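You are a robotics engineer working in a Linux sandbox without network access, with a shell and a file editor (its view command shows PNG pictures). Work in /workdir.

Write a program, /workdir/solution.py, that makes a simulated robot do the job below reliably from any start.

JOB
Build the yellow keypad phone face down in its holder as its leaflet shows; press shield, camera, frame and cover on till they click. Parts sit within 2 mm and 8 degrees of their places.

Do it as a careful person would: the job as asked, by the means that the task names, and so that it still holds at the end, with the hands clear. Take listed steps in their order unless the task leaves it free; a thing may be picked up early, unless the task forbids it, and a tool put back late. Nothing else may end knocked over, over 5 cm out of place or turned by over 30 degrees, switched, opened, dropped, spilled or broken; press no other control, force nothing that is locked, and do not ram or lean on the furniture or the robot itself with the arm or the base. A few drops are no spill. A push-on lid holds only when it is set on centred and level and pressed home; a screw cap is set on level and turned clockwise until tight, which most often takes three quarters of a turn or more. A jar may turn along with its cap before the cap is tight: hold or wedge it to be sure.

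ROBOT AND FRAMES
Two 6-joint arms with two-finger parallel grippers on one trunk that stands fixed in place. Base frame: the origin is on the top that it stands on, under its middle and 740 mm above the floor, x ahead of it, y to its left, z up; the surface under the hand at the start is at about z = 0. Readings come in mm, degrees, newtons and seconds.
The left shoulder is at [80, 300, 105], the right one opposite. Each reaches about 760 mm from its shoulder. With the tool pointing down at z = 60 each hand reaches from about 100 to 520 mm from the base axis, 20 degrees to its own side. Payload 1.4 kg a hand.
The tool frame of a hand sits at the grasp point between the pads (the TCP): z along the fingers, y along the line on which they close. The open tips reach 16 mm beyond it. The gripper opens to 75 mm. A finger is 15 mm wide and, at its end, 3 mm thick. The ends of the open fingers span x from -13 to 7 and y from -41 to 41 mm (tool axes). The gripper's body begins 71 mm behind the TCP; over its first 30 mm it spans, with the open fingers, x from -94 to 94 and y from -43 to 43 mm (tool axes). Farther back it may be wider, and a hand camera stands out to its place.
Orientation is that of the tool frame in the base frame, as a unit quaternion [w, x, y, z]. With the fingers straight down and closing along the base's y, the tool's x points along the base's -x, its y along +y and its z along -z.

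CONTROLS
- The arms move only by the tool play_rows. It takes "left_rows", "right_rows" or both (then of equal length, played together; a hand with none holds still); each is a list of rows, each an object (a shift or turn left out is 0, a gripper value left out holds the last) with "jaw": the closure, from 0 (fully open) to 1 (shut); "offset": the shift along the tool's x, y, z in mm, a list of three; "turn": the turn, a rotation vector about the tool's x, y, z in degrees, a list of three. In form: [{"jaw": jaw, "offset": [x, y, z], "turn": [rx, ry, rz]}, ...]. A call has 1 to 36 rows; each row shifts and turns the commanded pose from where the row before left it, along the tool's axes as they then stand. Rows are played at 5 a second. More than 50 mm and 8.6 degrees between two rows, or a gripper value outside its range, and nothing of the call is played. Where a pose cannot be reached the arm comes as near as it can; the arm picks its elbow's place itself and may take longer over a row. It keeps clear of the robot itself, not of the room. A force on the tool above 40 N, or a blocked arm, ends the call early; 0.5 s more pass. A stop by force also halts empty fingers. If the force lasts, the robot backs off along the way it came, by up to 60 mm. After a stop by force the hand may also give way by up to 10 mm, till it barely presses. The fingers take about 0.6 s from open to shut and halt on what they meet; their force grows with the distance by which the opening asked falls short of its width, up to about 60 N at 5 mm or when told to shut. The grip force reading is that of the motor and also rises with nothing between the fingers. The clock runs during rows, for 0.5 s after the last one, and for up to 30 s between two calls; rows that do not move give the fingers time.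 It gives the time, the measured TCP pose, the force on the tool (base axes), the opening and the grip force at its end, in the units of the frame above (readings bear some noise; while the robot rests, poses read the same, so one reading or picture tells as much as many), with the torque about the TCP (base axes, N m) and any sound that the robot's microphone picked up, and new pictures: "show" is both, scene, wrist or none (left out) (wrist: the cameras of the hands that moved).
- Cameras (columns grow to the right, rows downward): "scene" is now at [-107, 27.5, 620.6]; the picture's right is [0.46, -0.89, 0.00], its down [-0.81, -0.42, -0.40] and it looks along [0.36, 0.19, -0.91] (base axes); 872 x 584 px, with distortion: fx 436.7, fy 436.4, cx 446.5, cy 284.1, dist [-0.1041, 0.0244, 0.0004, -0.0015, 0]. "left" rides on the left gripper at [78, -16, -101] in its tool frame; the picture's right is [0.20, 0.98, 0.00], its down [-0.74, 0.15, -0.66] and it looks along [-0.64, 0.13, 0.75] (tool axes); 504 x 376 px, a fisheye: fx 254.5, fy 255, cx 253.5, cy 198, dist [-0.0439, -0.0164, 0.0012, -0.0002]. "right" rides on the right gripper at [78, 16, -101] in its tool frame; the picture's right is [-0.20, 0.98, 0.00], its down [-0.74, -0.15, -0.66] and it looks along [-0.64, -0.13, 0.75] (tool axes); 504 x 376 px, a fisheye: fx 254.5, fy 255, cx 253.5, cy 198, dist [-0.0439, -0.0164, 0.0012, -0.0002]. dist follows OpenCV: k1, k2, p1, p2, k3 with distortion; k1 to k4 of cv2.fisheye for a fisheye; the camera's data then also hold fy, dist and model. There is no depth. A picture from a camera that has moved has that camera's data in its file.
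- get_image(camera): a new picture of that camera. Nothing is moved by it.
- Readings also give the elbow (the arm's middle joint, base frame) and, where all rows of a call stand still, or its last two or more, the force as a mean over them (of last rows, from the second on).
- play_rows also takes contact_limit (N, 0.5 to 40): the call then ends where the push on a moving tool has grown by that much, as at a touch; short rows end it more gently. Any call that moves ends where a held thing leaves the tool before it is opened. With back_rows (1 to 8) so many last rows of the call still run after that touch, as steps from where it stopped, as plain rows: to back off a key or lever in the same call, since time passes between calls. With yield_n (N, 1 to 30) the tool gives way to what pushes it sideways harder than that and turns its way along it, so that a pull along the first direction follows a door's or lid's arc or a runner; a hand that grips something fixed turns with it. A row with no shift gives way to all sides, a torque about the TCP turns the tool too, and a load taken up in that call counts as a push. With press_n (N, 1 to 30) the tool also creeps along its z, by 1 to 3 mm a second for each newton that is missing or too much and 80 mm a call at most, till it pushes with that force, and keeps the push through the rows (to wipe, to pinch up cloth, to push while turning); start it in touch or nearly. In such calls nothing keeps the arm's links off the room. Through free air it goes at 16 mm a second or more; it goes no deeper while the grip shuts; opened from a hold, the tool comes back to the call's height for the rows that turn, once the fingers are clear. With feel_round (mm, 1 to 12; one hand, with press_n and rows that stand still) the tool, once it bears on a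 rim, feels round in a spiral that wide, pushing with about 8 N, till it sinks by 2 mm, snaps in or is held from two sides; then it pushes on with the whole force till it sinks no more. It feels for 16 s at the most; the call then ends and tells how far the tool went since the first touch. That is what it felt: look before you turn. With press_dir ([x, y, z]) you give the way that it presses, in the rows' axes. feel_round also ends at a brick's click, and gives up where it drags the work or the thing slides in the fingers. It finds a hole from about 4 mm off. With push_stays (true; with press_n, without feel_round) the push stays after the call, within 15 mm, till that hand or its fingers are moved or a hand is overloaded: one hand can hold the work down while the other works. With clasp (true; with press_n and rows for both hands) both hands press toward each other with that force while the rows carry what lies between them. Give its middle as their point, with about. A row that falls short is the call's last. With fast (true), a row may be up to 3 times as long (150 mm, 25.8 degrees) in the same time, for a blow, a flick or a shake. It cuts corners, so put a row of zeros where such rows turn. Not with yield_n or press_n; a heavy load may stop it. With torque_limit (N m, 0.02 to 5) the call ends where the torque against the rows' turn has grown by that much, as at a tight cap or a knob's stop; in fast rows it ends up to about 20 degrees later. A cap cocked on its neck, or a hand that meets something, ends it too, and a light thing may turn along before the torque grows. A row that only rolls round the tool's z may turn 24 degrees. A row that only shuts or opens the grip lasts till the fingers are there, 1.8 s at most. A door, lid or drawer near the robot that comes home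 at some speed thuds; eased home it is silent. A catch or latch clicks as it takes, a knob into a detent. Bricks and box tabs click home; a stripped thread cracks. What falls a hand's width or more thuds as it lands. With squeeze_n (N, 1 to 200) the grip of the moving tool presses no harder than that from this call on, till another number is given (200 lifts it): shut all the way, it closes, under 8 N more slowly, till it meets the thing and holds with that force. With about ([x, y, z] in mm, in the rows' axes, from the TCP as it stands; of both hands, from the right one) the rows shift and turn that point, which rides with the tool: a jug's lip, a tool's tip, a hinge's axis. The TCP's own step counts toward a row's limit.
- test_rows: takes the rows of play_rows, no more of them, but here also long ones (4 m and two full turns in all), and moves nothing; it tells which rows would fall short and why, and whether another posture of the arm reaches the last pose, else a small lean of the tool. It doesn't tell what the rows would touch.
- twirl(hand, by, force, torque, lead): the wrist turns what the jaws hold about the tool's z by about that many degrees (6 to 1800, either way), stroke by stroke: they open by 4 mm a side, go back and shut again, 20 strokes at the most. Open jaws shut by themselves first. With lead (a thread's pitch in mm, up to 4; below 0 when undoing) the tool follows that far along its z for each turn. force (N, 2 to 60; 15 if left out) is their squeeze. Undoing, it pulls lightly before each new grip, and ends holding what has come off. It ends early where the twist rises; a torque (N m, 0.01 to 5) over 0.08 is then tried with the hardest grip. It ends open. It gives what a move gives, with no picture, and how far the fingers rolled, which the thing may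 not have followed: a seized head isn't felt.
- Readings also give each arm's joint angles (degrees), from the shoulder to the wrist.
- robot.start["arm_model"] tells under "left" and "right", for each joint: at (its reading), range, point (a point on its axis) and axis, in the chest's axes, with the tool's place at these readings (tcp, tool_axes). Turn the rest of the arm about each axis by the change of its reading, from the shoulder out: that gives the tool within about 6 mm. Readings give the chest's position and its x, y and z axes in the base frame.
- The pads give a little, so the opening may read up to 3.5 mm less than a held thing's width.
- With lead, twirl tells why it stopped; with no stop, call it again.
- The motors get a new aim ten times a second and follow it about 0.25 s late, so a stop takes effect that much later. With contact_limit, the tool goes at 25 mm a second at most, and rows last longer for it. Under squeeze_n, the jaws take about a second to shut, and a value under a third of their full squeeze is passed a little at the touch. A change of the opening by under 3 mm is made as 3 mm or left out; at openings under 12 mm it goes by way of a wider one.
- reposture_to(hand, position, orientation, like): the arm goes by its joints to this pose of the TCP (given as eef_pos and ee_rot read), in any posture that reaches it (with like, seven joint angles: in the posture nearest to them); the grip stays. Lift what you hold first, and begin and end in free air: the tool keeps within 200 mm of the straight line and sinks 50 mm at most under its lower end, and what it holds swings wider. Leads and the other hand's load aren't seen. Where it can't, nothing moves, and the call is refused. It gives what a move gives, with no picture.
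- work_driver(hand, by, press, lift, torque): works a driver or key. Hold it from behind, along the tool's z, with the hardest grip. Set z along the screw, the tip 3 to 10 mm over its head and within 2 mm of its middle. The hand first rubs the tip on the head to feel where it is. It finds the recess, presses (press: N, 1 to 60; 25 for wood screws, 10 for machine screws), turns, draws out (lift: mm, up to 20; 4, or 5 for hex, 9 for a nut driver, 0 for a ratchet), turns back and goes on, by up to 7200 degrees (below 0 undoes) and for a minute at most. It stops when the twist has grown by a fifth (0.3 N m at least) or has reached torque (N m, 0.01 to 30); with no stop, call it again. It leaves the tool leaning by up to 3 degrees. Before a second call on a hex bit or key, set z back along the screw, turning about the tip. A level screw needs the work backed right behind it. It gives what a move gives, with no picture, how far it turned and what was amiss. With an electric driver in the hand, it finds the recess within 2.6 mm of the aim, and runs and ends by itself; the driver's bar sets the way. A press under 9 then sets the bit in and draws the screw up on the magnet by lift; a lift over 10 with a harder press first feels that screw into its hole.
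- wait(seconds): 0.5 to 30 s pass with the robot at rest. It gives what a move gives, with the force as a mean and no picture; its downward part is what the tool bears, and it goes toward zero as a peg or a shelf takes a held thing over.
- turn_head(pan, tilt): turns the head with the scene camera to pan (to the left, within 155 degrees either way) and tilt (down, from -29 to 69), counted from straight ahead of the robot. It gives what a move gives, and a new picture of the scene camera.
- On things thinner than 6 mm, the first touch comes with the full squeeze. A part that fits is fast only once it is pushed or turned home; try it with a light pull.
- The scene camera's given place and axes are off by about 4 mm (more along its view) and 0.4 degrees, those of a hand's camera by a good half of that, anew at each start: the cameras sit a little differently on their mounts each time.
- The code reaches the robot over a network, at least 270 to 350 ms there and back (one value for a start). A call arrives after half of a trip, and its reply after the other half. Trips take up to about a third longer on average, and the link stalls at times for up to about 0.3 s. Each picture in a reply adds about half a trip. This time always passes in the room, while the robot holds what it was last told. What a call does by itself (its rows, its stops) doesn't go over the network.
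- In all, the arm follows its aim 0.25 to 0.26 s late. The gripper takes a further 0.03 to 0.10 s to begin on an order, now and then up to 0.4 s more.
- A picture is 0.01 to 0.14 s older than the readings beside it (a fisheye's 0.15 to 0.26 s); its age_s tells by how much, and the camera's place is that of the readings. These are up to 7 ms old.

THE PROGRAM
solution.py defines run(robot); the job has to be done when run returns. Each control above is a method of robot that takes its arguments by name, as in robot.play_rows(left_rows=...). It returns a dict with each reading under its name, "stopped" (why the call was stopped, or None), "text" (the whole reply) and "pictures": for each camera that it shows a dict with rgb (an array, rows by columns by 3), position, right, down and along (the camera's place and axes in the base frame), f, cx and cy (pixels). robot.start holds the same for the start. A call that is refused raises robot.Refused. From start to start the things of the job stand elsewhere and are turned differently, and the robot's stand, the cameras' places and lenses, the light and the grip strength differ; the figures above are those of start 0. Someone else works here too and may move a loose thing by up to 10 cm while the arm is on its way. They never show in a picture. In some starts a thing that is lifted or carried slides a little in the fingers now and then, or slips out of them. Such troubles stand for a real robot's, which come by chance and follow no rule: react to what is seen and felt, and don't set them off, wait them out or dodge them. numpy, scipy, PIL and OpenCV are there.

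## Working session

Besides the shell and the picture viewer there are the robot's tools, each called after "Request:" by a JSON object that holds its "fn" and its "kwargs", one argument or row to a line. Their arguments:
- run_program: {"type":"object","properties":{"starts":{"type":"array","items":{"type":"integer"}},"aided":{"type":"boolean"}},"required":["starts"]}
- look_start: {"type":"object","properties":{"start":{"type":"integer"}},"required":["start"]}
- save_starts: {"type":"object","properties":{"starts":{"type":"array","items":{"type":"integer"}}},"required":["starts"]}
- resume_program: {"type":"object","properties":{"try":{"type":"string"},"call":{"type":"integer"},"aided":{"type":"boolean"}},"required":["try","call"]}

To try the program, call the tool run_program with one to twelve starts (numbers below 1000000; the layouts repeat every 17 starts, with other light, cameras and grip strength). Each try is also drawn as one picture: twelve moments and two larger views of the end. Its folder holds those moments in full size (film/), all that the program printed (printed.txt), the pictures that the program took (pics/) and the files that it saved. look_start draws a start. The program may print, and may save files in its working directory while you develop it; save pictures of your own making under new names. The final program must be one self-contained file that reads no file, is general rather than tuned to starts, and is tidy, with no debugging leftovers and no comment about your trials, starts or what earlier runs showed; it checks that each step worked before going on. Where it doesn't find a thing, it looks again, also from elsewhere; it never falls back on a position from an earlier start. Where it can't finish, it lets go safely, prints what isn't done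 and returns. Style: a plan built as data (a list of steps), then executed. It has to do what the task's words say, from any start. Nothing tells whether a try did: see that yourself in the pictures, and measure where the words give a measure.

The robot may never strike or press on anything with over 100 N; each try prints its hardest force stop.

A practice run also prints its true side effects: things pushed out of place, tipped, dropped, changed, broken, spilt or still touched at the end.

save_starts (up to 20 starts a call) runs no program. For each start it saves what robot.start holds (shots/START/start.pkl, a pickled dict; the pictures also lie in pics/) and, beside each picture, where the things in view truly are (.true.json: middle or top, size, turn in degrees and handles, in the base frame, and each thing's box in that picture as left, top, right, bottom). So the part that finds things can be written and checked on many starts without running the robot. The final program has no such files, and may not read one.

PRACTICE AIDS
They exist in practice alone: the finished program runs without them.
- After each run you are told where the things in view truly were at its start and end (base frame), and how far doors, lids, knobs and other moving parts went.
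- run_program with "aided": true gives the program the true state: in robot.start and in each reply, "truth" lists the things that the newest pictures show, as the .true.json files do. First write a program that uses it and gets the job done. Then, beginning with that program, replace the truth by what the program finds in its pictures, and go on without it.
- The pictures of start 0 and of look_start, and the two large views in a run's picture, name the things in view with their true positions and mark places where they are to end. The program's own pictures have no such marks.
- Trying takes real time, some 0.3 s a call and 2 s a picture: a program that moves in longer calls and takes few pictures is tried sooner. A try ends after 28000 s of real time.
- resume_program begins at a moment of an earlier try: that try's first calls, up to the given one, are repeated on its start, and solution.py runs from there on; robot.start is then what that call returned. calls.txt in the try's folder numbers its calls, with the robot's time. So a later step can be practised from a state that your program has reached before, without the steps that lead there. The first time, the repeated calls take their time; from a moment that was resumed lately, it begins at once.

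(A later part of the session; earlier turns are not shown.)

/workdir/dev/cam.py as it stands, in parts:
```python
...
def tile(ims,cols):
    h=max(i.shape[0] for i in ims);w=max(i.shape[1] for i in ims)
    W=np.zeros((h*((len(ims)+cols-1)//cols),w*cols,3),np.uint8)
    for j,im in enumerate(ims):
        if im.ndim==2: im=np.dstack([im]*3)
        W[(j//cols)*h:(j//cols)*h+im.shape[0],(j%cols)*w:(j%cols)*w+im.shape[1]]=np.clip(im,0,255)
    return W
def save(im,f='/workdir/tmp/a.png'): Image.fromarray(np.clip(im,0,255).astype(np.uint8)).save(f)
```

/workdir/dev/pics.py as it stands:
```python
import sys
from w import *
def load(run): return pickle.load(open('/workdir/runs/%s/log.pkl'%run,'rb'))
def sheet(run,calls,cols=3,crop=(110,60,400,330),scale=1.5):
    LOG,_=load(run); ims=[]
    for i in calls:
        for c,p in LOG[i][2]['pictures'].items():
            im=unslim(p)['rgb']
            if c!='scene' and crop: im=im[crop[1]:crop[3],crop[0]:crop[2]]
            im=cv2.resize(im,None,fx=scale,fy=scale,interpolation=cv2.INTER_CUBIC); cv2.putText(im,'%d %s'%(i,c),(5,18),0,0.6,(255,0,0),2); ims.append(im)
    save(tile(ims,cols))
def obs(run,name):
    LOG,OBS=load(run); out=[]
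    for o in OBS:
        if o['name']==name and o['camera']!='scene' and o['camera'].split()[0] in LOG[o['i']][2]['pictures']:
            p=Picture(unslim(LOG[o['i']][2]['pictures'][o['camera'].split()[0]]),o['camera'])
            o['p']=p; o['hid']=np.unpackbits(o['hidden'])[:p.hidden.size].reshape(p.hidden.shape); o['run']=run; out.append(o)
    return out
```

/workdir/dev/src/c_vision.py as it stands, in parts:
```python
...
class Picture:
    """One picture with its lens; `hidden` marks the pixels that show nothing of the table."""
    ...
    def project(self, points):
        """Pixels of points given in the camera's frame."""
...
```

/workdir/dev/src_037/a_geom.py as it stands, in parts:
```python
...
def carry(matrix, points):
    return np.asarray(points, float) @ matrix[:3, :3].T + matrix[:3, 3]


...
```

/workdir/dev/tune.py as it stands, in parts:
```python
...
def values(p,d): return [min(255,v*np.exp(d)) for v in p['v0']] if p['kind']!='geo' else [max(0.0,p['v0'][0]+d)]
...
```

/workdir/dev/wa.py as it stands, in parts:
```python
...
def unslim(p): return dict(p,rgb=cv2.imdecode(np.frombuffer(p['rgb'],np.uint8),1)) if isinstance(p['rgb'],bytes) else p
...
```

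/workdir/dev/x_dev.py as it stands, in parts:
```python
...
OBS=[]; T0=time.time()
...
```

Request:
{"fn": "run_program", "kwargs": {
  "starts": [61,62,63,64,65,66,67,68,69,70,71,72]
}}

```text
start 61: the program ran to its end; ended at 1600 s after 486 calls; force stops 0; side effects: none; picture: runs/038_start61/film.png
truly, at the start (base frame, mm): front shell middle [324.0, 299.0, 18.0], turned -100.0 degrees; rubber keypad middle [265.0, 42.0, 16.0], turned -88.0 degrees; display module middle [156.0, 266.0, 2.0], turned 23.0 degrees; blue earpiece middle [246.0, -36.0, 15.0], turned -88.0 degrees; circuit board middle [339.0, 384.0, 15.0], turned -100.0 degrees; torch lamp middle [228.0, -54.0, 8.0], turned -1.0 degrees; vibration motor middle [396.0, -30.0, 16.0], turned -88.0 degrees; ringer speaker middle [436.0, -29.0, 15.0], turned -88.0 degrees; sim card middle [474.0, -28.0, 13.0], turned -88.0 degrees; green battery middle [433.0, 48.0, 16.0], turned -88.0 degrees; shield can middle [122.0, 89.0, 2.0], turned 2.0 degrees; square camera middle [321.0, -33.0, 15.0], turned -88.0 degrees; inner frame middle [354.0, 469.0, 18.0], turned -100.0 degrees; battery cover middle [369.0, 553.0, 17.0], turned -100.0 degrees; screen bracket middle [425.0, -264.0, 9.0], turned -90.0 degrees; dimmer knob middle [365.0, -242.0, 9.0], turned -90.0 degrees
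truly, at the end (base frame, mm): front shell middle [345.0, 170.0, 27.0], turned -90.0 degrees; inner frame middle [345.0, 170.0, 31.0], turned -90.0 degrees; battery cover middle [345.0, 170.0, 35.0], turned -90.0 degrees; microscope base middle [330.0, -470.0, 20.0], turned -90.0 degrees; housing rack middle [347.0, 426.0, 7.0], turned -100.0 degrees; focus arm middle [296.0, -612.0, 20.0], turned -90.0 degrees; lamp bracket middle [297.0, -323.0, 10.0], turned -90.0 degrees; ring light middle [430.0, -612.0, 11.0], turned -90.0 degrees; spacer tube middle [305.0, -242.0, 23.0], turned -90.0 degrees; collar middle [240.0, -242.0, 6.0], turned -90.0 degrees; dimmer knob middle [365.0, -242.0, 9.0], turned -90.0 degrees; screen bracket middle [425.0, -264.0, 9.0], turned -90.0 degrees; microscope camera middle [245.0, -170.0, 21.0], turned -90.0 degrees; zoom lens middle [330.0, -172.0, 48.0], turned -90.0 degrees; microscope parts rack middle [352.0, -765.0, 11.0], turned -90.0 degrees; microscope leaflet middle [614.0, -450.0, 133.0], turned -90.0 degrees
calls 487 troubles 2

start 62: the program ran to its end; ended at 1441 s after 436 calls; force stops 0; side effects: none; picture: runs/038_start62/film.png
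truly, at the start (base frame, mm): front shell middle [386.0, 108.0, 18.0], turned -84.0 degrees; rubber keypad middle [277.0, -144.0, 16.0], turned -82.0 degrees; display module middle [480.0, -18.0, 2.0], turned 47.0 degrees; blue earpiece middle [266.0, -224.0, 15.0], turned -82.0 degrees; circuit board middle [378.0, 194.0, 15.0], turned -84.0 degrees; torch lamp middle [186.0, -78.0, 2.0], turned 144.0 degrees; vibration motor middle [414.0, -203.0, 16.0], turned -82.0 degrees; ringer speaker middle [454.0, -198.0, 15.0], turned -82.0 degrees; sim card middle [492.0, -193.0, 13.0], turned -82.0 degrees; green battery middle [443.0, -122.0, 16.0], turned -82.0 degrees; shield can middle [241.0, 109.0, 2.0], turned 115.0 degrees; square camera middle [340.0, -214.0, 15.0], turned -82.0 degrees; inner frame middle [369.0, 279.0, 18.0], turned -84.0 degrees; battery cover middle [360.0, 365.0, 17.0], turned -84.0 degrees; zoom lens middle [330.0, -372.0, 48.0], turned -90.0 degrees; housing rack middle [373.0, 237.0, 7.0], turned -84.0 degrees
truly, at the end (base frame, mm): front shell middle [345.0, -30.0, 27.0], turned -90.0 degrees; inner frame middle [345.0, -30.0, 31.0], turned -90.0 degrees; battery cover middle [345.0, -30.0, 35.0], turned -90.0 degrees; collar middle [240.0, -442.0, 6.0], turned -90.0 degrees; spacer tube middle [305.0, -442.0, 23.0], turned -90.0 degrees; sim tray packet middle [305.0, 475.0, 14.0], turned -15.0 degrees; microscope camera middle [245.0, -370.0, 21.0], turned -90.0 degrees; lamp bracket middle [297.0, -523.0, 10.0], turned -90.0 degrees; zoom lens middle [330.0, -372.0, 48.0], turned -90.0 degrees; dimmer knob middle [365.0, -442.0, 9.0], turned -90.0 degrees; adapter ring middle [240.0, -298.0, 12.0], turned -90.0 degrees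; clamp nut middle [315.0, -305.0, 12.0], turned -90.0 degrees; screen bracket middle [425.0, -464.0, 9.0], turned -90.0 degrees; microscope base middle [330.0, -670.0, 20.0], turned -90.0 degrees; housing rack middle [373.0, 237.0, 7.0], turned -84.0 degrees; solder paste middle [535.0, -365.0, 20.0], turned -90.0 degrees
calls 437 troubles 0

start 63: the program ran to its end; ended at 1608 s after 525 calls; force stops 0; side effects: none; picture: runs/038_start63/film.png
truly, at the start (base frame, mm): front shell middle [248.0, -8.0, 18.0], turned -87.0 degrees; rubber keypad middle [275.0, -230.0, 16.0], turned -90.0 degrees; display module middle [414.0, -402.0, 2.0], turned 174.0 degrees; blue earpiece middle [253.0, -307.0, 15.0], turned -90.0 degrees; circuit board middle [244.0, 77.0, 15.0], turned -87.0 degrees; torch lamp middle [169.0, -113.0, 2.0], turned 22.0 degrees; vibration motor middle [403.0, -307.0, 16.0], turned -90.0 degrees; ringer speaker middle [443.0, -307.0, 15.0], turned -90.0 degrees; sim card middle [481.0, -307.0, 13.0], turned -90.0 degrees; green battery middle [443.0, -230.0, 16.0], turned -90.0 degrees; shield can middle [445.0, -92.0, 2.0], turned -63.0 degrees; square camera middle [328.0, -307.0, 15.0], turned -90.0 degrees; inner frame middle [239.0, 163.0, 18.0], turned -87.0 degrees; battery cover middle [235.0, 249.0, 17.0], turned -87.0 degrees; small parts rack middle [365.0, -265.0, 7.0], turned -90.0 degrees; sim tray packet middle [305.0, 375.0, 14.0], turned -15.0 degrees
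truly, at the end (base frame, mm): front shell middle [345.0, -130.0, 27.0], turned -90.0 degrees; circuit board middle [344.0, -130.0, 29.0], turned -90.0 degrees; green battery middle [336.0, -130.0, 34.0], turned -90.0 degrees; inner frame middle [345.0, -130.0, 31.0], turned -90.0 degrees; battery cover middle [345.0, -130.0, 35.0], turned -90.0 degrees; microscope camera middle [245.0, -470.0, 21.0], turned -90.0 degrees; zoom lens middle [330.0, -472.0, 48.0], turned -90.0 degrees; collar middle [240.0, -542.0, 6.0], turned -90.0 degrees; spacer tube middle [305.0, -542.0, 23.0], turned -90.0 degrees; adapter ring middle [240.0, -398.0, 12.0], turned -90.0 degrees; clamp nut middle [315.0, -405.0, 12.0], turned -90.0 degrees; sim tray packet middle [305.0, 375.0, 14.0], turned -15.0 degrees; dimmer knob middle [365.0, -542.0, 9.0], turned -90.0 degrees; lamp bracket middle [297.0, -623.0, 10.0], turned -90.0 degrees; screen bracket middle [425.0, -564.0, 9.0], turned -90.0 degrees; small parts rack middle [365.0, -265.0, 7.0], turned -90.0 degrees
calls 526 troubles 1

start 64: the program ran to its end; ended at 1432 s after 420 calls; force stops 0; side effects: none; picture: runs/038_start64/film.png
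truly, at the start (base frame, mm): front shell middle [295.0, 268.0, 18.0], turned -86.0 degrees; rubber keypad middle [204.0, 52.0, 16.0], turned -86.0 degrees; display module middle [466.0, 289.0, 2.0], turned 165.0 degrees; blue earpiece middle [188.0, -27.0, 15.0], turned -86.0 degrees; circuit board middle [289.0, 353.0, 15.0], turned -86.0 degrees; torch lamp middle [290.0, 19.0, 8.0], turned -111.0 degrees; vibration motor middle [337.0, -17.0, 16.0], turned -86.0 degrees; ringer speaker middle [377.0, -14.0, 15.0], turned -86.0 degrees; sim card middle [415.0, -11.0, 13.0], turned -86.0 degrees; green battery middle [372.0, 63.0, 16.0], turned -86.0 degrees; shield can middle [406.0, -118.0, 2.0], turned 31.0 degrees; square camera middle [262.0, -22.0, 15.0], turned -86.0 degrees; inner frame middle [284.0, 439.0, 18.0], turned -86.0 degrees; battery cover middle [278.0, 525.0, 17.0], turned -86.0 degrees; screen bracket middle [425.0, -264.0, 9.0], turned -90.0 degrees; dimmer knob middle [365.0, -242.0, 9.0], turned -90.0 degrees
truly, at the end (base frame, mm): front shell middle [345.0, 170.0, 27.0], turned -90.0 degrees; inner frame middle [345.0, 170.0, 31.0], turned -90.0 degrees; battery cover middle [345.0, 170.0, 35.0], turned -90.0 degrees; microscope base middle [330.0, -470.0, 20.0], turned -90.0 degrees; housing rack middle [286.0, 396.0, 7.0], turned -86.0 degrees; focus arm middle [296.0, -612.0, 20.0], turned -90.0 degrees; lamp bracket middle [297.0, -323.0, 10.0], turned -90.0 degrees; ring light middle [430.0, -612.0, 11.0], turned -90.0 degrees; collar middle [240.0, -242.0, 6.0], turned -90.0 degrees; spacer tube middle [305.0, -242.0, 23.0], turned -90.0 degrees; dimmer knob middle [365.0, -242.0, 9.0], turned -90.0 degrees; screen bracket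 middle [425.0, -264.0, 9.0], turned -90.0 degrees; microscope camera middle [245.0, -170.0, 21.0], turned -90.0 degrees; zoom lens middle [330.0, -172.0, 48.0], turned -90.0 degrees; microscope parts rack middle [352.0, -765.0, 11.0], turned -90.0 degrees; microscope leaflet middle [614.0, -450.0, 133.0], turned -90.0 degrees
calls 421 troubles 1

start 65: the program ran to its end; ended at 2091 s after 605 calls; force stops 0; side effects: none; picture: runs/038_start65/film.png
truly, at the start (base frame, mm): front shell middle [214.0, 11.0, 18.0], turned -101.0 degrees; rubber keypad middle [277.0, -222.0, 16.0], turned -95.0 degrees; display module middle [407.0, 33.0, 2.0], turned -98.0 degrees; blue earpiece middle [248.0, -297.0, 15.0], turned -95.0 degrees; circuit board middle [230.0, 95.0, 15.0], turned -101.0 degrees; vibration motor middle [398.0, -310.0, 16.0], turned -95.0 degrees; ringer speaker middle [438.0, -313.0, 15.0], turned -95.0 degrees; sim card middle [476.0, -317.0, 13.0], turned -95.0 degrees; green battery middle [445.0, -237.0, 16.0], turned -95.0 degrees; shield can middle [416.0, -377.0, 2.0], turned -29.0 degrees; square camera middle [323.0, -303.0, 15.0], turned -95.0 degrees; inner frame middle [246.0, 180.0, 18.0], turned -101.0 degrees; battery cover middle [262.0, 264.0, 17.0], turned -101.0 degrees; small parts rack middle [364.0, -265.0, 7.0], turned -95.0 degrees; sim tray packet middle [305.0, 375.0, 14.0], turned -15.0 degrees; clamp nut middle [315.0, -405.0, 12.0], turned -90.0 degrees
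truly, at the end (base frame, mm): front shell middle [345.0, -130.0, 27.0], turned -90.0 degrees; green battery middle [335.0, -130.0, 34.0], turned -90.0 degrees; inner frame middle [345.0, -130.0, 31.0], turned -90.0 degrees; battery cover middle [345.0, -130.0, 35.0], turned -90.0 degrees; microscope camera middle [245.0, -470.0, 21.0], turned -90.0 degrees; zoom lens middle [330.0, -472.0, 48.0], turned -90.0 degrees; spacer tube middle [305.0, -542.0, 23.0], turned -90.0 degrees; collar middle [240.0, -542.0, 6.0], turned -90.0 degrees; adapter ring middle [240.0, -398.0, 12.0], turned -90.0 degrees; clamp nut middle [315.0, -405.0, 12.0], turned -90.0 degrees; sim tray packet middle [305.0, 375.0, 14.0], turned -15.0 degrees; dimmer knob middle [365.0, -542.0, 9.0], turned -90.0 degrees; lamp bracket middle [297.0, -623.0, 10.0], turned -90.0 degrees; screen bracket middle [425.0, -564.0, 9.0], turned -90.0 degrees; small parts rack middle [364.0, -265.0, 7.0], turned -95.0 degrees; solder paste middle [535.0, -465.0, 20.0], turned -90.0 degrees
calls 606 troubles 2

start 66: the program ran to its end; ended at 1553 s after 496 calls; force stops 0; side effects: none; picture: runs/038_start66/film.png
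truly, at the start (base frame, mm): front shell middle [256.0, -31.0, 18.0], turned -93.0 degrees; rubber keypad middle [288.0, -230.0, 16.0], turned -91.0 degrees; display module middle [164.0, -205.0, 2.0], turned -173.0 degrees; blue earpiece middle [265.0, -307.0, 15.0], turned -91.0 degrees; circuit board middle [260.0, 55.0, 15.0], turned -93.0 degrees; vibration motor middle [415.0, -309.0, 16.0], turned -91.0 degrees; ringer speaker middle [455.0, -310.0, 15.0], turned -91.0 degrees; sim card middle [493.0, -311.0, 13.0], turned -91.0 degrees; green battery middle [456.0, -233.0, 16.0], turned -91.0 degrees; shield can middle [388.0, -77.0, 2.0], turned 13.0 degrees; square camera middle [340.0, -308.0, 15.0], turned -91.0 degrees; inner frame middle [265.0, 141.0, 18.0], turned -93.0 degrees; battery cover middle [269.0, 227.0, 17.0], turned -93.0 degrees; small parts rack middle [378.0, -267.0, 7.0], turned -91.0 degrees; sim tray packet middle [305.0, 375.0, 14.0], turned -15.0 degrees; clamp nut middle [315.0, -405.0, 12.0], turned -90.0 degrees
truly, at the end (base frame, mm): front shell middle [345.0, -130.0, 27.0], turned -90.0 degrees; green battery middle [336.0, -130.0, 34.0], turned -90.0 degrees; inner frame middle [345.0, -130.0, 31.0], turned -90.0 degrees; battery cover middle [345.0, -130.0, 35.0], turned -90.0 degrees; microscope camera middle [245.0, -470.0, 21.0], turned -90.0 degrees; zoom lens middle [330.0, -472.0, 48.0], turned -90.0 degrees; collar middle [240.0, -542.0, 6.0], turned -90.0 degrees; spacer tube middle [305.0, -542.0, 23.0], turned -90.0 degrees; adapter ring middle [240.0, -398.0, 12.0], turned -90.0 degrees; clamp nut middle [315.0, -405.0, 12.0], turned -90.0 degrees; sim tray packet middle [305.0, 375.0, 14.0], turned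 -15.0 degrees; dimmer knob middle [365.0, -542.0, 9.0], turned -90.0 degrees; lamp bracket middle [297.0, -623.0, 10.0], turned -90.0 degrees; screen bracket middle [425.0, -564.0, 9.0], turned -90.0 degrees; small parts rack middle [378.0, -267.0, 7.0], turned -91.0 degrees; solder paste middle [535.0, -465.0, 20.0], turned -90.0 degrees
calls 497 troubles 1

start 67: the program ran to its end; ended at 1872 s after 520 calls; force stops 0; side effects: none; picture: runs/038_start67/film.png
truly, at the start (base frame, mm): front shell middle [367.0, 93.0, 18.0], turned -94.0 degrees; rubber keypad middle [275.0, -130.0, 16.0], turned -90.0 degrees; display module middle [390.0, -301.0, 2.0], turned 111.0 degrees; blue earpiece middle [253.0, -207.0, 15.0], turned -90.0 degrees; circuit board middle [374.0, 179.0, 15.0], turned -94.0 degrees; torch lamp middle [288.0, 29.0, 2.0], turned -23.0 degrees; vibration motor middle [403.0, -207.0, 16.0], turned -90.0 degrees; ringer speaker middle [443.0, -207.0, 15.0], turned -90.0 degrees; sim card middle [481.0, -207.0, 13.0], turned -90.0 degrees; green battery middle [443.0, -130.0, 16.0], turned -90.0 degrees; shield can middle [226.0, 48.0, 2.0], turned 112.0 degrees; square camera middle [328.0, -207.0, 15.0], turned -90.0 degrees; inner frame middle [381.0, 264.0, 18.0], turned -94.0 degrees; battery cover middle [387.0, 350.0, 17.0], turned -94.0 degrees; zoom lens middle [330.0, -372.0, 48.0], turned -90.0 degrees; housing rack middle [377.0, 221.0, 7.0], turned -94.0 degrees
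truly, at the end (base frame, mm): front shell middle [345.0, -30.0, 27.0], turned -90.0 degrees; inner frame middle [345.0, -30.0, 31.0], turned -90.0 degrees; battery cover middle [345.0, -30.0, 35.0], turned -90.0 degrees; collar middle [240.0, -442.0, 6.0], turned -90.0 degrees; spacer tube middle [305.0, -442.0, 23.0], turned -90.0 degrees; sim tray packet middle [305.0, 475.0, 14.0], turned -15.0 degrees; microscope camera middle [245.0, -370.0, 21.0], turned -90.0 degrees; lamp bracket middle [297.0, -523.0, 10.0], turned -90.0 degrees; zoom lens middle [330.0, -372.0, 48.0], turned -90.0 degrees; dimmer knob middle [365.0, -442.0, 9.0], turned -90.0 degrees; adapter ring middle [240.0, -298.0, 12.0], turned -90.0 degrees; clamp nut middle [315.0, -305.0, 12.0], turned -90.0 degrees; screen bracket middle [425.0, -464.0, 9.0], turned -90.0 degrees; microscope base middle [330.0, -670.0, 20.0], turned -90.0 degrees; housing rack middle [377.0, 221.0, 7.0], turned -94.0 degrees; solder paste middle [535.0, -365.0, 20.0], turned -90.0 degrees
calls 521 troubles 1

start 68: the program ran to its end; ended at 1888 s after 520 calls; force stops 0; side effects: none; picture: runs/038_start68/film.png
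truly, at the start (base frame, mm): front shell middle [295.0, 276.0, 18.0], turned -74.0 degrees; rubber keypad middle [273.0, 41.0, 16.0], turned -87.0 degrees; display module middle [162.0, 165.0, 2.0], turned -85.0 degrees; blue earpiece middle [255.0, -37.0, 15.0], turned -87.0 degrees; circuit board middle [271.0, 359.0, 15.0], turned -74.0 degrees; torch lamp middle [457.0, -27.0, 8.0], turned 88.0 degrees; vibration motor middle [405.0, -29.0, 16.0], turned -87.0 degrees; ringer speaker middle [445.0, -27.0, 15.0], turned -87.0 degrees; sim card middle [483.0, -25.0, 13.0], turned -87.0 degrees; green battery middle [441.0, 50.0, 16.0], turned -87.0 degrees; shield can middle [425.0, 242.0, 2.0], turned -6.0 degrees; square camera middle [330.0, -33.0, 15.0], turned -87.0 degrees; inner frame middle [247.0, 442.0, 18.0], turned -74.0 degrees; battery cover middle [222.0, 524.0, 17.0], turned -74.0 degrees; screen bracket middle [425.0, -264.0, 9.0], turned -90.0 degrees; dimmer knob middle [365.0, -242.0, 9.0], turned -90.0 degrees
truly, at the end (base frame, mm): front shell middle [345.0, 170.0, 27.0], turned -90.0 degrees; inner frame middle [345.0, 170.0, 31.0], turned -90.0 degrees; battery cover middle [345.0, 170.0, 35.0], turned -90.0 degrees; microscope base middle [330.0, -470.0, 20.0], turned -90.0 degrees; housing rack middle [259.0, 400.0, 7.0], turned -74.0 degrees; focus arm middle [296.0, -612.0, 20.0], turned -90.0 degrees; lamp bracket middle [297.0, -323.0, 10.0], turned -90.0 degrees; ring light middle [430.0, -612.0, 11.0], turned -90.0 degrees; collar middle [240.0, -242.0, 6.0], turned -90.0 degrees; spacer tube middle [305.0, -242.0, 23.0], turned -90.0 degrees; dimmer knob middle [365.0, -242.0, 9.0], turned -90.0 degrees; screen bracket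 middle [425.0, -264.0, 9.0], turned -90.0 degrees; microscope camera middle [245.0, -170.0, 21.0], turned -90.0 degrees; zoom lens middle [330.0, -172.0, 48.0], turned -90.0 degrees; microscope parts rack middle [352.0, -765.0, 11.0], turned -90.0 degrees; microscope leaflet middle [614.0, -450.0, 133.0], turned -90.0 degrees
calls 521 troubles 1

start 69: the program ran to its end; ended at 1825 s after 572 calls; force stops 0; side effects: none; picture: runs/038_start69/film.png
truly, at the start (base frame, mm): front shell middle [387.0, 94.0, 18.0], turned -84.0 degrees; rubber keypad middle [184.0, -143.0, 16.0], turned -94.0 degrees; display module middle [455.0, -30.0, 6.0], turned -140.0 degrees; blue earpiece middle [156.0, -218.0, 15.0], turned -94.0 degrees; circuit board middle [378.0, 179.0, 15.0], turned -84.0 degrees; torch lamp middle [347.0, -212.0, 8.0], turned -12.0 degrees; vibration motor middle [306.0, -228.0, 16.0], turned -94.0 degrees; ringer speaker middle [346.0, -231.0, 15.0], turned -94.0 degrees; sim card middle [384.0, -233.0, 13.0], turned -94.0 degrees; green battery middle [351.0, -154.0, 16.0], turned -94.0 degrees; shield can middle [230.0, 27.0, 2.0], turned 141.0 degrees; square camera middle [231.0, -223.0, 15.0], turned -94.0 degrees; inner frame middle [369.0, 265.0, 18.0], turned -84.0 degrees; battery cover middle [361.0, 351.0, 17.0], turned -84.0 degrees; zoom lens middle [330.0, -372.0, 48.0], turned -90.0 degrees; housing rack middle [374.0, 222.0, 7.0], turned -84.0 degrees
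truly, at the end (base frame, mm): front shell middle [345.0, -30.0, 27.0], turned -90.0 degrees; inner frame middle [345.0, -30.0, 31.0], turned -90.0 degrees; battery cover middle [345.0, -30.0, 35.0], turned -90.0 degrees; collar middle [240.0, -442.0, 6.0], turned -90.0 degrees; spacer tube middle [305.0, -442.0, 23.0], turned -90.0 degrees; sim tray packet middle [305.0, 475.0, 14.0], turned -15.0 degrees; microscope camera middle [245.0, -370.0, 21.0], turned -90.0 degrees; lamp bracket middle [297.0, -523.0, 10.0], turned -90.0 degrees; zoom lens middle [330.0, -372.0, 48.0], turned -90.0 degrees; dimmer knob middle [365.0, -442.0, 9.0], turned -90.0 degrees; adapter ring middle [240.0, -298.0, 12.0], turned -90.0 degrees; clamp nut middle [315.0, -305.0, 12.0], turned -90.0 degrees; screen bracket middle [425.0, -464.0, 9.0], turned -90.0 degrees; microscope base middle [330.0, -670.0, 20.0], turned -90.0 degrees; housing rack middle [374.0, 222.0, 7.0], turned -84.0 degrees; small parts rack middle [271.0, -184.0, 7.0], turned -94.0 degrees
calls 573 troubles 0

start 70: the program ran to its end; ended at 1483 s after 405 calls; force stops 0; side effects: none; picture: runs/038_start70/film.png
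truly, at the start (base frame, mm): front shell middle [331.0, 293.0, 18.0], turned -77.0 degrees; rubber keypad middle [275.0, 70.0, 16.0], turned -90.0 degrees; display module middle [500.0, -19.0, 10.0], turned 174.0 degrees; blue earpiece middle [253.0, -7.0, 15.0], turned -90.0 degrees; circuit board middle [311.0, 377.0, 15.0], turned -77.0 degrees; torch lamp middle [512.0, 253.0, 2.0], turned -177.0 degrees; vibration motor middle [403.0, -7.0, 16.0], turned -90.0 degrees; ringer speaker middle [443.0, -7.0, 15.0], turned -90.0 degrees; sim card middle [482.0, -7.0, 16.0], turned -90.0 degrees; green battery middle [443.0, 70.0, 16.0], turned -90.0 degrees; shield can middle [118.0, 17.0, 2.0], turned -123.0 degrees; square camera middle [328.0, -7.0, 15.0], turned -90.0 degrees; inner frame middle [292.0, 461.0, 18.0], turned -77.0 degrees; battery cover middle [272.0, 544.0, 17.0], turned -77.0 degrees; screen bracket middle [425.0, -264.0, 9.0], turned -90.0 degrees; dimmer knob middle [365.0, -242.0, 9.0], turned -90.0 degrees
truly, at the end (base frame, mm): front shell middle [345.0, 170.0, 27.0], turned -90.0 degrees; inner frame middle [345.0, 170.0, 31.0], turned -90.0 degrees; battery cover middle [345.0, 170.0, 35.0], turned -90.0 degrees; microscope base middle [330.0, -470.0, 20.0], turned -90.0 degrees; housing rack middle [302.0, 419.0, 7.0], turned -77.0 degrees; focus arm middle [296.0, -612.0, 20.0], turned -90.0 degrees; lamp bracket middle [297.0, -323.0, 10.0], turned -90.0 degrees; ring light middle [430.0, -612.0, 11.0], turned -90.0 degrees; spacer tube middle [305.0, -242.0, 23.0], turned -90.0 degrees; collar middle [240.0, -242.0, 6.0], turned -90.0 degrees; dimmer knob middle [365.0, -242.0, 9.0], turned -90.0 degrees; screen bracket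 middle [425.0, -264.0, 9.0], turned -90.0 degrees; microscope camera middle [245.0, -170.0, 21.0], turned -90.0 degrees; microscope parts rack middle [352.0, -765.0, 11.0], turned -90.0 degrees; zoom lens middle [330.0, -172.0, 48.0], turned -90.0 degrees; microscope leaflet middle [614.0, -450.0, 133.0], turned -90.0 degrees
calls 406 troubles 3

start 71: the program ran to its end; ended at 1708 s after 538 calls; force stops 0; side effects: none; picture: runs/038_start71/film.png
truly, at the start (base frame, mm): front shell middle [370.0, -18.0, 18.0], turned -88.0 degrees; rubber keypad middle [277.0, -243.0, 16.0], turned -91.0 degrees; display module middle [182.0, -55.0, 2.0], turned -36.0 degrees; blue earpiece middle [254.0, -319.0, 15.0], turned -91.0 degrees; circuit board middle [367.0, 68.0, 15.0], turned -88.0 degrees; torch lamp middle [205.0, -221.0, 2.0], turned -97.0 degrees; vibration motor middle [404.0, -321.0, 16.0], turned -91.0 degrees; ringer speaker middle [444.0, -322.0, 15.0], turned -91.0 degrees; sim card middle [482.0, -322.0, 13.0], turned -91.0 degrees; green battery middle [445.0, -245.0, 16.0], turned -91.0 degrees; shield can middle [211.0, -121.0, 2.0], turned -55.0 degrees; square camera middle [329.0, -320.0, 15.0], turned -91.0 degrees; inner frame middle [365.0, 154.0, 18.0], turned -88.0 degrees; battery cover middle [362.0, 240.0, 17.0], turned -88.0 degrees; small parts rack middle [367.0, -279.0, 7.0], turned -91.0 degrees; sim tray packet middle [305.0, 375.0, 14.0], turned -15.0 degrees
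truly, at the end (base frame, mm): front shell middle [345.0, -130.0, 27.0], turned -90.0 degrees; circuit board middle [344.0, -131.0, 29.0], turned -90.0 degrees; green battery middle [336.0, -130.0, 34.0], turned -90.0 degrees; inner frame middle [345.0, -130.0, 31.0], turned -90.0 degrees; battery cover middle [345.0, -130.0, 35.0], turned -90.0 degrees; microscope camera middle [245.0, -470.0, 21.0], turned -90.0 degrees; zoom lens middle [330.0, -472.0, 48.0], turned -90.0 degrees; spacer tube middle [305.0, -542.0, 23.0], turned -90.0 degrees; collar middle [240.0, -542.0, 6.0], turned -90.0 degrees; adapter ring middle [240.0, -398.0, 12.0], turned -90.0 degrees; clamp nut middle [315.0, -405.0, 12.0], turned -90.0 degrees; sim tray packet middle [305.0, 375.0, 14.0], turned -15.0 degrees; dimmer knob middle [365.0, -542.0, 9.0], turned -90.0 degrees; lamp bracket middle [297.0, -623.0, 10.0], turned -90.0 degrees; screen bracket middle [425.0, -564.0, 9.0], turned -90.0 degrees; small parts rack middle [367.0, -279.0, 7.0], turned -91.0 degrees
calls 539 troubles 3

start 72: the program ran to its end; ended at 1859 s after 573 calls; force stops 0; side effects: none; picture: runs/038_start72/film.png
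truly, at the start (base frame, mm): front shell middle [368.0, 91.0, 18.0], turned -92.0 degrees; rubber keypad middle [202.0, -132.0, 16.0], turned -87.0 degrees; display module middle [135.0, -206.0, 5.0], turned 100.0 degrees; blue earpiece middle [183.0, -210.0, 15.0], turned -87.0 degrees; circuit board middle [371.0, 177.0, 15.0], turned -92.0 degrees; torch lamp middle [485.0, -22.0, 2.0], turned -89.0 degrees; vibration motor middle [333.0, -203.0, 16.0], turned -87.0 degrees; ringer speaker middle [373.0, -201.0, 15.0], turned -87.0 degrees; sim card middle [411.0, -200.0, 13.0], turned -87.0 degrees; green battery middle [370.0, -125.0, 16.0], turned -87.0 degrees; shield can middle [483.0, -122.0, 2.0], turned 33.0 degrees; square camera middle [258.0, -206.0, 15.0], turned -87.0 degrees; inner frame middle [374.0, 263.0, 18.0], turned -92.0 degrees; battery cover middle [377.0, 349.0, 17.0], turned -92.0 degrees; zoom lens middle [330.0, -372.0, 48.0], turned -90.0 degrees; housing rack middle [373.0, 220.0, 7.0], turned -92.0 degrees
truly, at the end (base frame, mm): front shell middle [345.0, -30.0, 27.0], turned -90.0 degrees; inner frame middle [345.0, -30.0, 31.0], turned -90.0 degrees; battery cover middle [345.0, -30.0, 35.0], turned -90.0 degrees; collar middle [240.0, -442.0, 6.0], turned -90.0 degrees; spacer tube middle [305.0, -442.0, 23.0], turned -90.0 degrees; sim tray packet middle [305.0, 475.0, 14.0], turned -15.0 degrees; lamp bracket middle [297.0, -523.0, 10.0], turned -90.0 degrees; microscope camera middle [245.0, -370.0, 21.0], turned -90.0 degrees; zoom lens middle [330.0, -372.0, 48.0], turned -90.0 degrees; dimmer knob middle [365.0, -442.0, 9.0], turned -90.0 degrees; adapter ring middle [240.0, -298.0, 12.0], turned -90.0 degrees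; clamp nut middle [315.0, -305.0, 12.0], turned -90.0 degrees; screen bracket middle [425.0, -464.0, 9.0], turned -90.0 degrees; microscope base middle [330.0, -670.0, 20.0], turned -90.0 degrees; housing rack middle [373.0, 220.0, 7.0], turned -92.0 degrees; solder paste middle [535.0, -365.0, 20.0], turned -90.0 degrees
calls 574 troubles 2
```

```bash
cd /workdir; for d in runs/038_start*; do echo "== $d $(grep -c PRESSED.*True $d/lines.txt) snaps; $(tail -1 $d/lines.txt | cut -c1-80)"; grep -v "   see" $d/lines.txt | awk '/=====/{st=$3" "$4} /TROUBLE/{if($3!="None")print "   ",st,$0}' | cut -c1-170; done; cat dev/rs.py | head -30
```

```text
== runs/038_start61 4 snaps; [486] END cpu 462.80 wall in calls 1893.45 all 3093.68
    fit lamp [305] TROUBLE the fingers do not get round the lamp
== runs/038_start62 4 snaps; [436] END cpu 376.87 wall in calls 1719.24 all 2745.07
== runs/038_start63 4 snaps; [525] END cpu 429.16 wall in calls 1904.05 all 3060.03
== runs/038_start64 4 snaps; [420] END cpu 453.04 wall in calls 1673.65 all 2908.44
== runs/038_start65 4 snaps; [605] END cpu 653.88 wall in calls 2380.65 all 3888.13
    fit cover [526] TROUBLE the left arm stopped short: stopped in row 5 (left hand): the held thing left the tool; the commanded pose is now the measured one
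== runs/038_start66 4 snaps; [496] END cpu 443.68 wall in calls 1845.96 all 3025.16
== runs/038_start67 4 snaps; [520] END cpu 579.10 wall in calls 2219.04 all 3615.12
    fit frame [433] TROUBLE the left arm stopped short: stopped in row 4 (left hand): the held thing left the tool; the commanded pose is now the measured one
== runs/038_start68 4 snaps; [520] END cpu 609.13 wall in calls 2253.37 all 3702.20
== runs/038_start69 4 snaps; [572] END cpu 531.62 wall in calls 2223.55 all 3486.25
== runs/038_start70 4 snaps; [405] END cpu 467.71 wall in calls 1685.27 all 2925.79
    fit display [110] TROUBLE the left arm stopped short: stopped in row 10 (left hand): the held thing left the tool; the commanded pose is now the measured one
    fit display [125] TROUBLE the fingers did not close on the display
== runs/038_start71 4 snaps; [538] END cpu 473.63 wall in calls 2116.39 all 3313.81
    fit sim [350] TROUBLE the fingers did not close on the sim
    fit frame [417] TROUBLE the left arm stopped short: stopped in row 6 (left hand): the held thing left the tool; the commanded pose is now the measured one
== runs/038_start72 4 snaps; [573] END cpu 515.39 wall in calls 2232.97 all 3526.97
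    fit earpiece [91] TROUBLE the fingers did not close on the earpiece
    fit board [264] TROUBLE the fingers do not get round the board
import re,sys,glob,collections,numpy as np
np.set_printoptions(precision=2,suppress=True,linewidth=200)
D=collections.defaultdict(list)
for pat in sys.argv[1:]:
  for f in sorted(glob.glob(f'/workdir/runs/{pat}*/lines.txt')):
    for l in open(f):
        m=re.match(r'\[(\d+)\] RESULT (\w+) \[(.*?)\] misfit (\S+) (\d) (\[.*\])',l)
        if m:
            t=eval(m[6]); D[m[2]].append((f.split('/')[3],int(m[1]),np.array(m[3].split(),float),float(m[4]),int(m[5]),t))
for n,v in D.items():
    ok=[x for x in v if x[5][3] is not None and x[5][3]<=0]
    a=np.array([x[2] for x in ok]); mf=np.array([x[3] for x in ok])
    print(f'{n:9s}',len(ok),'mean',a.mean(0),'sd',a.std(0),'misfit>1:',(mf>1).sum(),'max',mf.max())
if 'motor' in D:
    for x in D['motor']: print(x[0],x[1],x[2],x[3],x[4],x[5][1:])
print('----')
for n,v in D.items():
    for x in v:
        if n!='motor' and (x[5][3] is None or x[5][3]>0 or x[3]>0.9): print(n,x[0],x[1],x[2],x[3],x[4],x[5][1:])
```

```bash
cd /workdir/dev; cat look.py; python - <<'EOF'
import re,glob,collections,numpy as np
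np.set_printoptions(precision=2,suppress=True,linewidth=200)
for f in sorted(glob.glob('/workdir/runs/038*/lines.txt')):
    last={}
    for l in open(f):
        m=re.match(r'\[(\d+)\] RESULT (\w+) \[(.*?)\] misfit (\S+) (\d)',l)
        if m: last.setdefault(m[2],[]).append((np.array(m[3].split(),float),float(m[4])))
    xy=max(np.abs(v[-1][0][:2]).max() for v in last.values()); yaw=max(abs(v[-1][0][5]) for v in last.values())
    print(f.split('/')[3],len(last),'max xy %.2f yaw %.1f'%(xy,yaw),'worst misfit',max((v[-1][1],k) for k,v in last.items()),{k:[x[1] for x in v] for k,v in last.items() if max(x[1] for x in v)>1})
EOF
```

```text
from pics import *
def around(run,calls,point,size=110,scale=2.8,cols=5):
    LOG,OBS=load(run); ims=[]
    for i in calls:
        for cam,p in LOG[i][2]['pictures'].items():
            P=Picture(unslim(p),cam); u=P.project(carry(inv(P.read),point)); im=unslim(p)['rgb']
            if 20<u[0]<im.shape[1]-20 and 20<u[1]<im.shape[0]-20:
                im=cv2.resize(cv2.getRectSubPix(im,(size,size),tuple(map(float,u))),None,fx=scale,fy=scale,interpolation=cv2.INTER_CUBIC); cv2.putText(im,'%d %s'%(i,cam),(5,18),0,0.6,(255,0,0),2); ims.append(im)
    save(tile(ims[:15],cols))
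if __name__=='__main__': around(sys.argv[1],eval(sys.argv[2]),eval(sys.argv[3]),*map(eval,sys.argv[4:]))
038_start61 14 max xy 0.74 yaw 1.9 worst misfit (0.51, 'lamp') {}
038_start62 14 max xy 0.56 yaw 2.6 worst misfit (0.3, 'shell') {}
038_start63 14 max xy 0.84 yaw 1.5 worst misfit (0.62, 'speaker') {'speaker': [2.36, 0.77, 0.62]}
038_start64 14 max xy 0.55 yaw 1.8 worst misfit (0.45, 'battery') {}
038_start65 14 max xy 0.56 yaw 2.9 worst misfit (0.41, 'speaker') {'keypad': [1.71, 0.06, 0.03]}
038_start66 14 max xy 0.65 yaw 1.7 worst misfit (0.44, 'cover') {}
038_start67 14 max xy 0.43 yaw 1.7 worst misfit (0.55, 'shell') {'camera': [1.17, 0.03], 'speaker': [2.22, 0.29, 0.29]}
038_start68 14 max xy 0.80 yaw 2.0 worst misfit (0.87, 'camera') {'sim': [2.42, -0.02, 0.16]}
038_start69 14 max xy 0.60 yaw 2.2 worst misfit (0.98, 'speaker') {'speaker': [1.08, 1.08, 0.98]}
038_start70 14 max xy 0.47 yaw 2.1 worst misfit (0.46, 'battery') {}
038_start71 14 max xy 0.57 yaw 3.5 worst misfit (0.45, 'shell') {}
038_start72 14 max xy 1.01 yaw 3.6 worst misfit (0.41, 'speaker') {'earpiece': [22.03, -0.22, -0.2], 'board': [4.06, -0.1], 'sim': [2.2, 0.1, 0.23]}
```

```bash
cd /workdir/dev; cat > ver.py <<'EOF'
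from pics import *
import re,glob
def sheet(pat,mark,out,w=74,l=150,s=3.2):
    ims=[]
    for d in sorted(glob.glob(f'/workdir/runs/{pat}*')):
        run=d.split('/')[-1]; LOG,OBS=load(run)
        i=[int(re.match(r'\[(\d+)\]',x)[1]) for x in open(d+'/lines.txt') if mark in x][0]
        o=[o for o in OBS if o['i']<=i and o['name']=='shell' and o['fit'][3]>0.5]
        o=max([x for x in o if x['i']>=o[-1]['i']-2],key=lambda x:x['fit'][3])
        side=o['camera'].split()[0]; P=Picture(unslim(LOG[o['i']][2]['pictures'][side]),side); im=unslim(LOG[o['i']][2]['pictures'][side])['rgb']
        x,y=np.meshgrid(np.arange(-w/2,w/2,1/s),np.arange(l/2,-l/2,-1/s))
        u=P.project(carry(o['fit'][0],np.c_[x.ravel(),y.ravel(),np.full(x.size,8)])).reshape(*x.shape,2).astype(np.float32)
        t=cv2.remap(im,u[...,0],u[...,1],cv2.INTER_CUBIC); cv2.putText(t,run[9:],(3,14),0,0.5,(255,0,0),2); ims.append(t)
    return tile(ims,6)
if __name__=='__main__': save(sheet(sys.argv[1],sys.argv[2],None))
EOF
python ver.py 038 "===== fit frame" && cp ../tmp/a.png ../tmp/v1.png; python ver.py 038 "===== fit board" && cp ../tmp/a.png ../tmp/v0.png
```

```text
(no output)
```

View /workdir/tmp/v1.png

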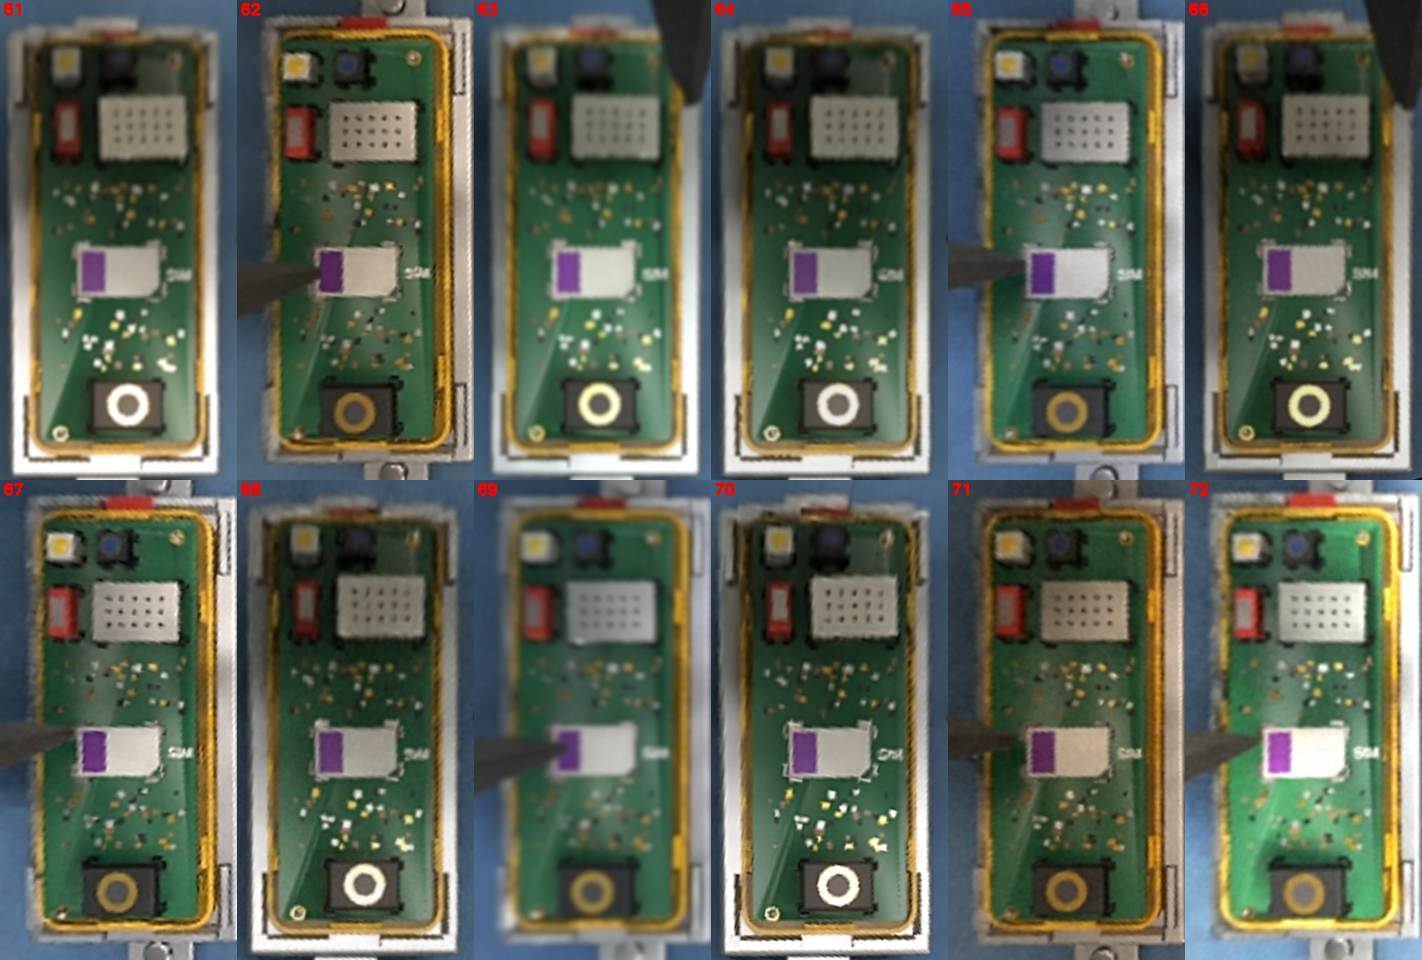

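View /workdir/tmp/v0.png

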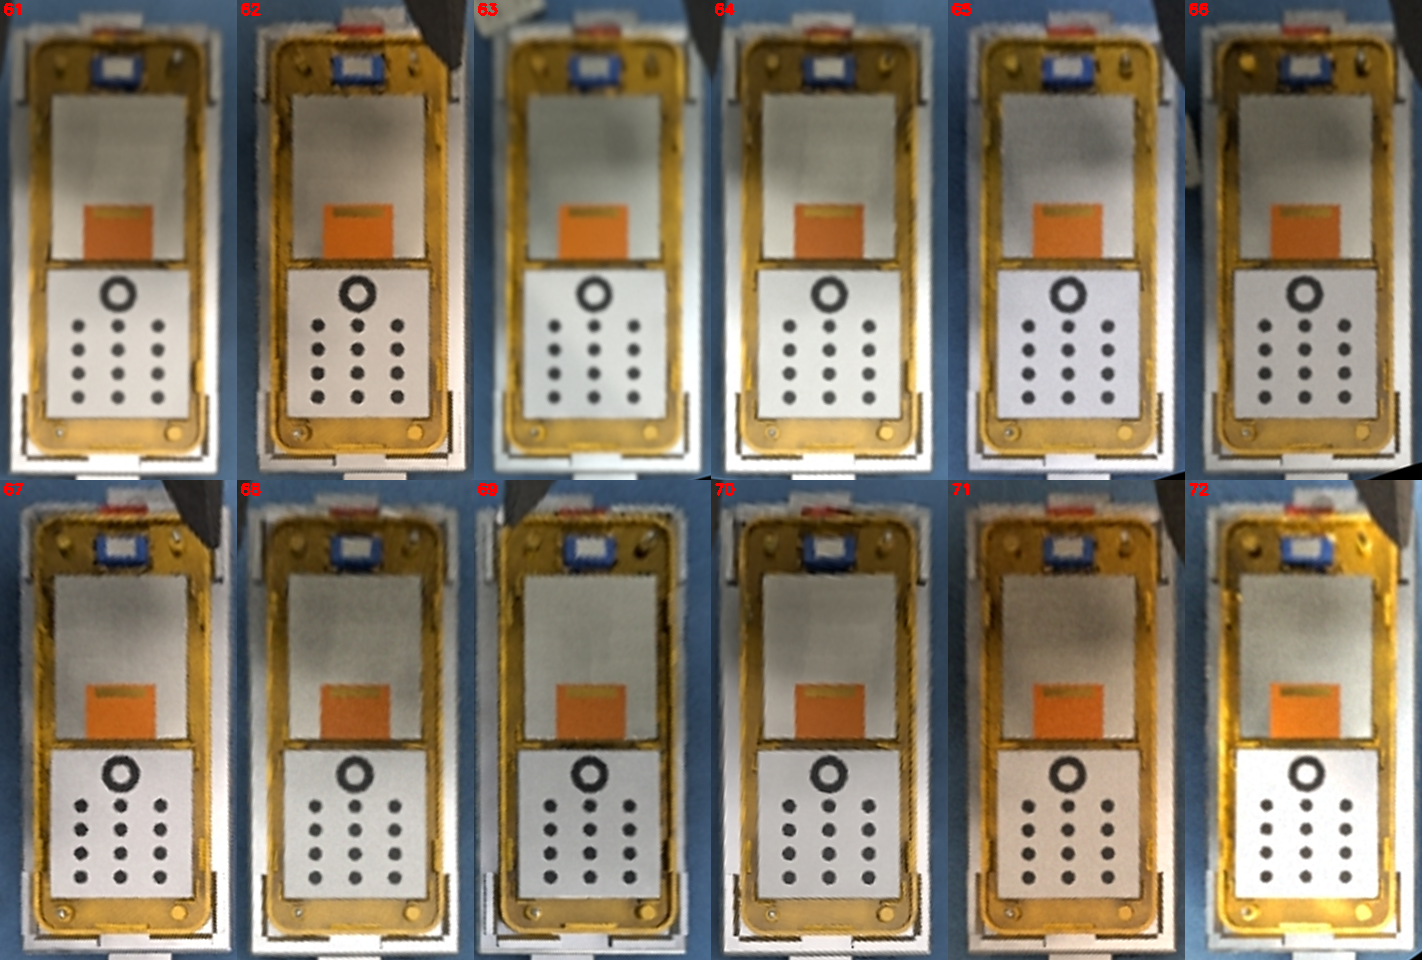

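```bash
cd /workdir/dev; python ver.py 038 "===== press frame" && cp ../tmp/a.png ../tmp/v1.png; python ver.py 038 "===== fit cover" && cp ../tmp/a.png ../tmp/v0.png; for r in 65 67 70 71; do echo $r; grep -v "   see\|scout" ../runs/038_start$r/lines.txt | grep -A7 "left the tool" | cut -c1-150 | grep -E "FOUND|kind"; done
```

```text
65
[535]  FOUND cover housing rack [ 261.46  266.73   13.28   -0.      0.01 -101.38] [None, None, None, None]
[558] left cover kind (0, 90, 0) hold [ 0.   0.9  2.5  0.   0.  90. ] open 68 clear 9.36 to housing rack [129.2   0.3  13.    0.    0.    0. ] tip 0.0
[569] right cover kind (0, 90, 0) hold [ 0.   0.9  2.5  0.   0.  90. ] open 68 clear 9.17 to frame [0. 0. 5. 0. 0. 0.] tip 0.00 cost 8.91
67
[442]  FOUND frame holder [345.78 -28.71  29.72  -0.03  -0.01 -91.12] [None, None, None, None]
[442] right frame kind (0, 90, 0) hold [ 0.    0.9   2.21  3.93 -3.93 89.94] open 68 clear 4.98 to shell [ 0.  -0.1  4.3  0.   0.   0. ] tip 0.00 cost
70
[119]  FOUND display holder [363.85 173.85  23.91   0.01  -0.02 -90.31] [None, None, None, None]
[119] left display kind (0, 90, 0) hold [ 0.    0.9   2.78  0.    0.   90.  ] open 54 clear 0.30 to housing rack [129.2   0.3   6.    0.    0.    0. ]
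71
[426]  FOUND frame housing rack [363.73 153.59  13.13   0.11  -0.1  -88.44] [None, None, None, None]
[426] left frame kind (0, 90, 0) hold [  0.     0.87   3.31  11.77 -11.77  89.44] open 68 clear 8.55 to housing rack [129.2   0.3  13.    0.    0.    
[439] right frame kind (0, 90, 0) hold [ 0.    0.9   2.21  3.93 -3.93 89.94] open 68 clear 8.61 to shell [ 0.  -0.1  4.3  0.   0.   0. ] tip 0.00 cost
```

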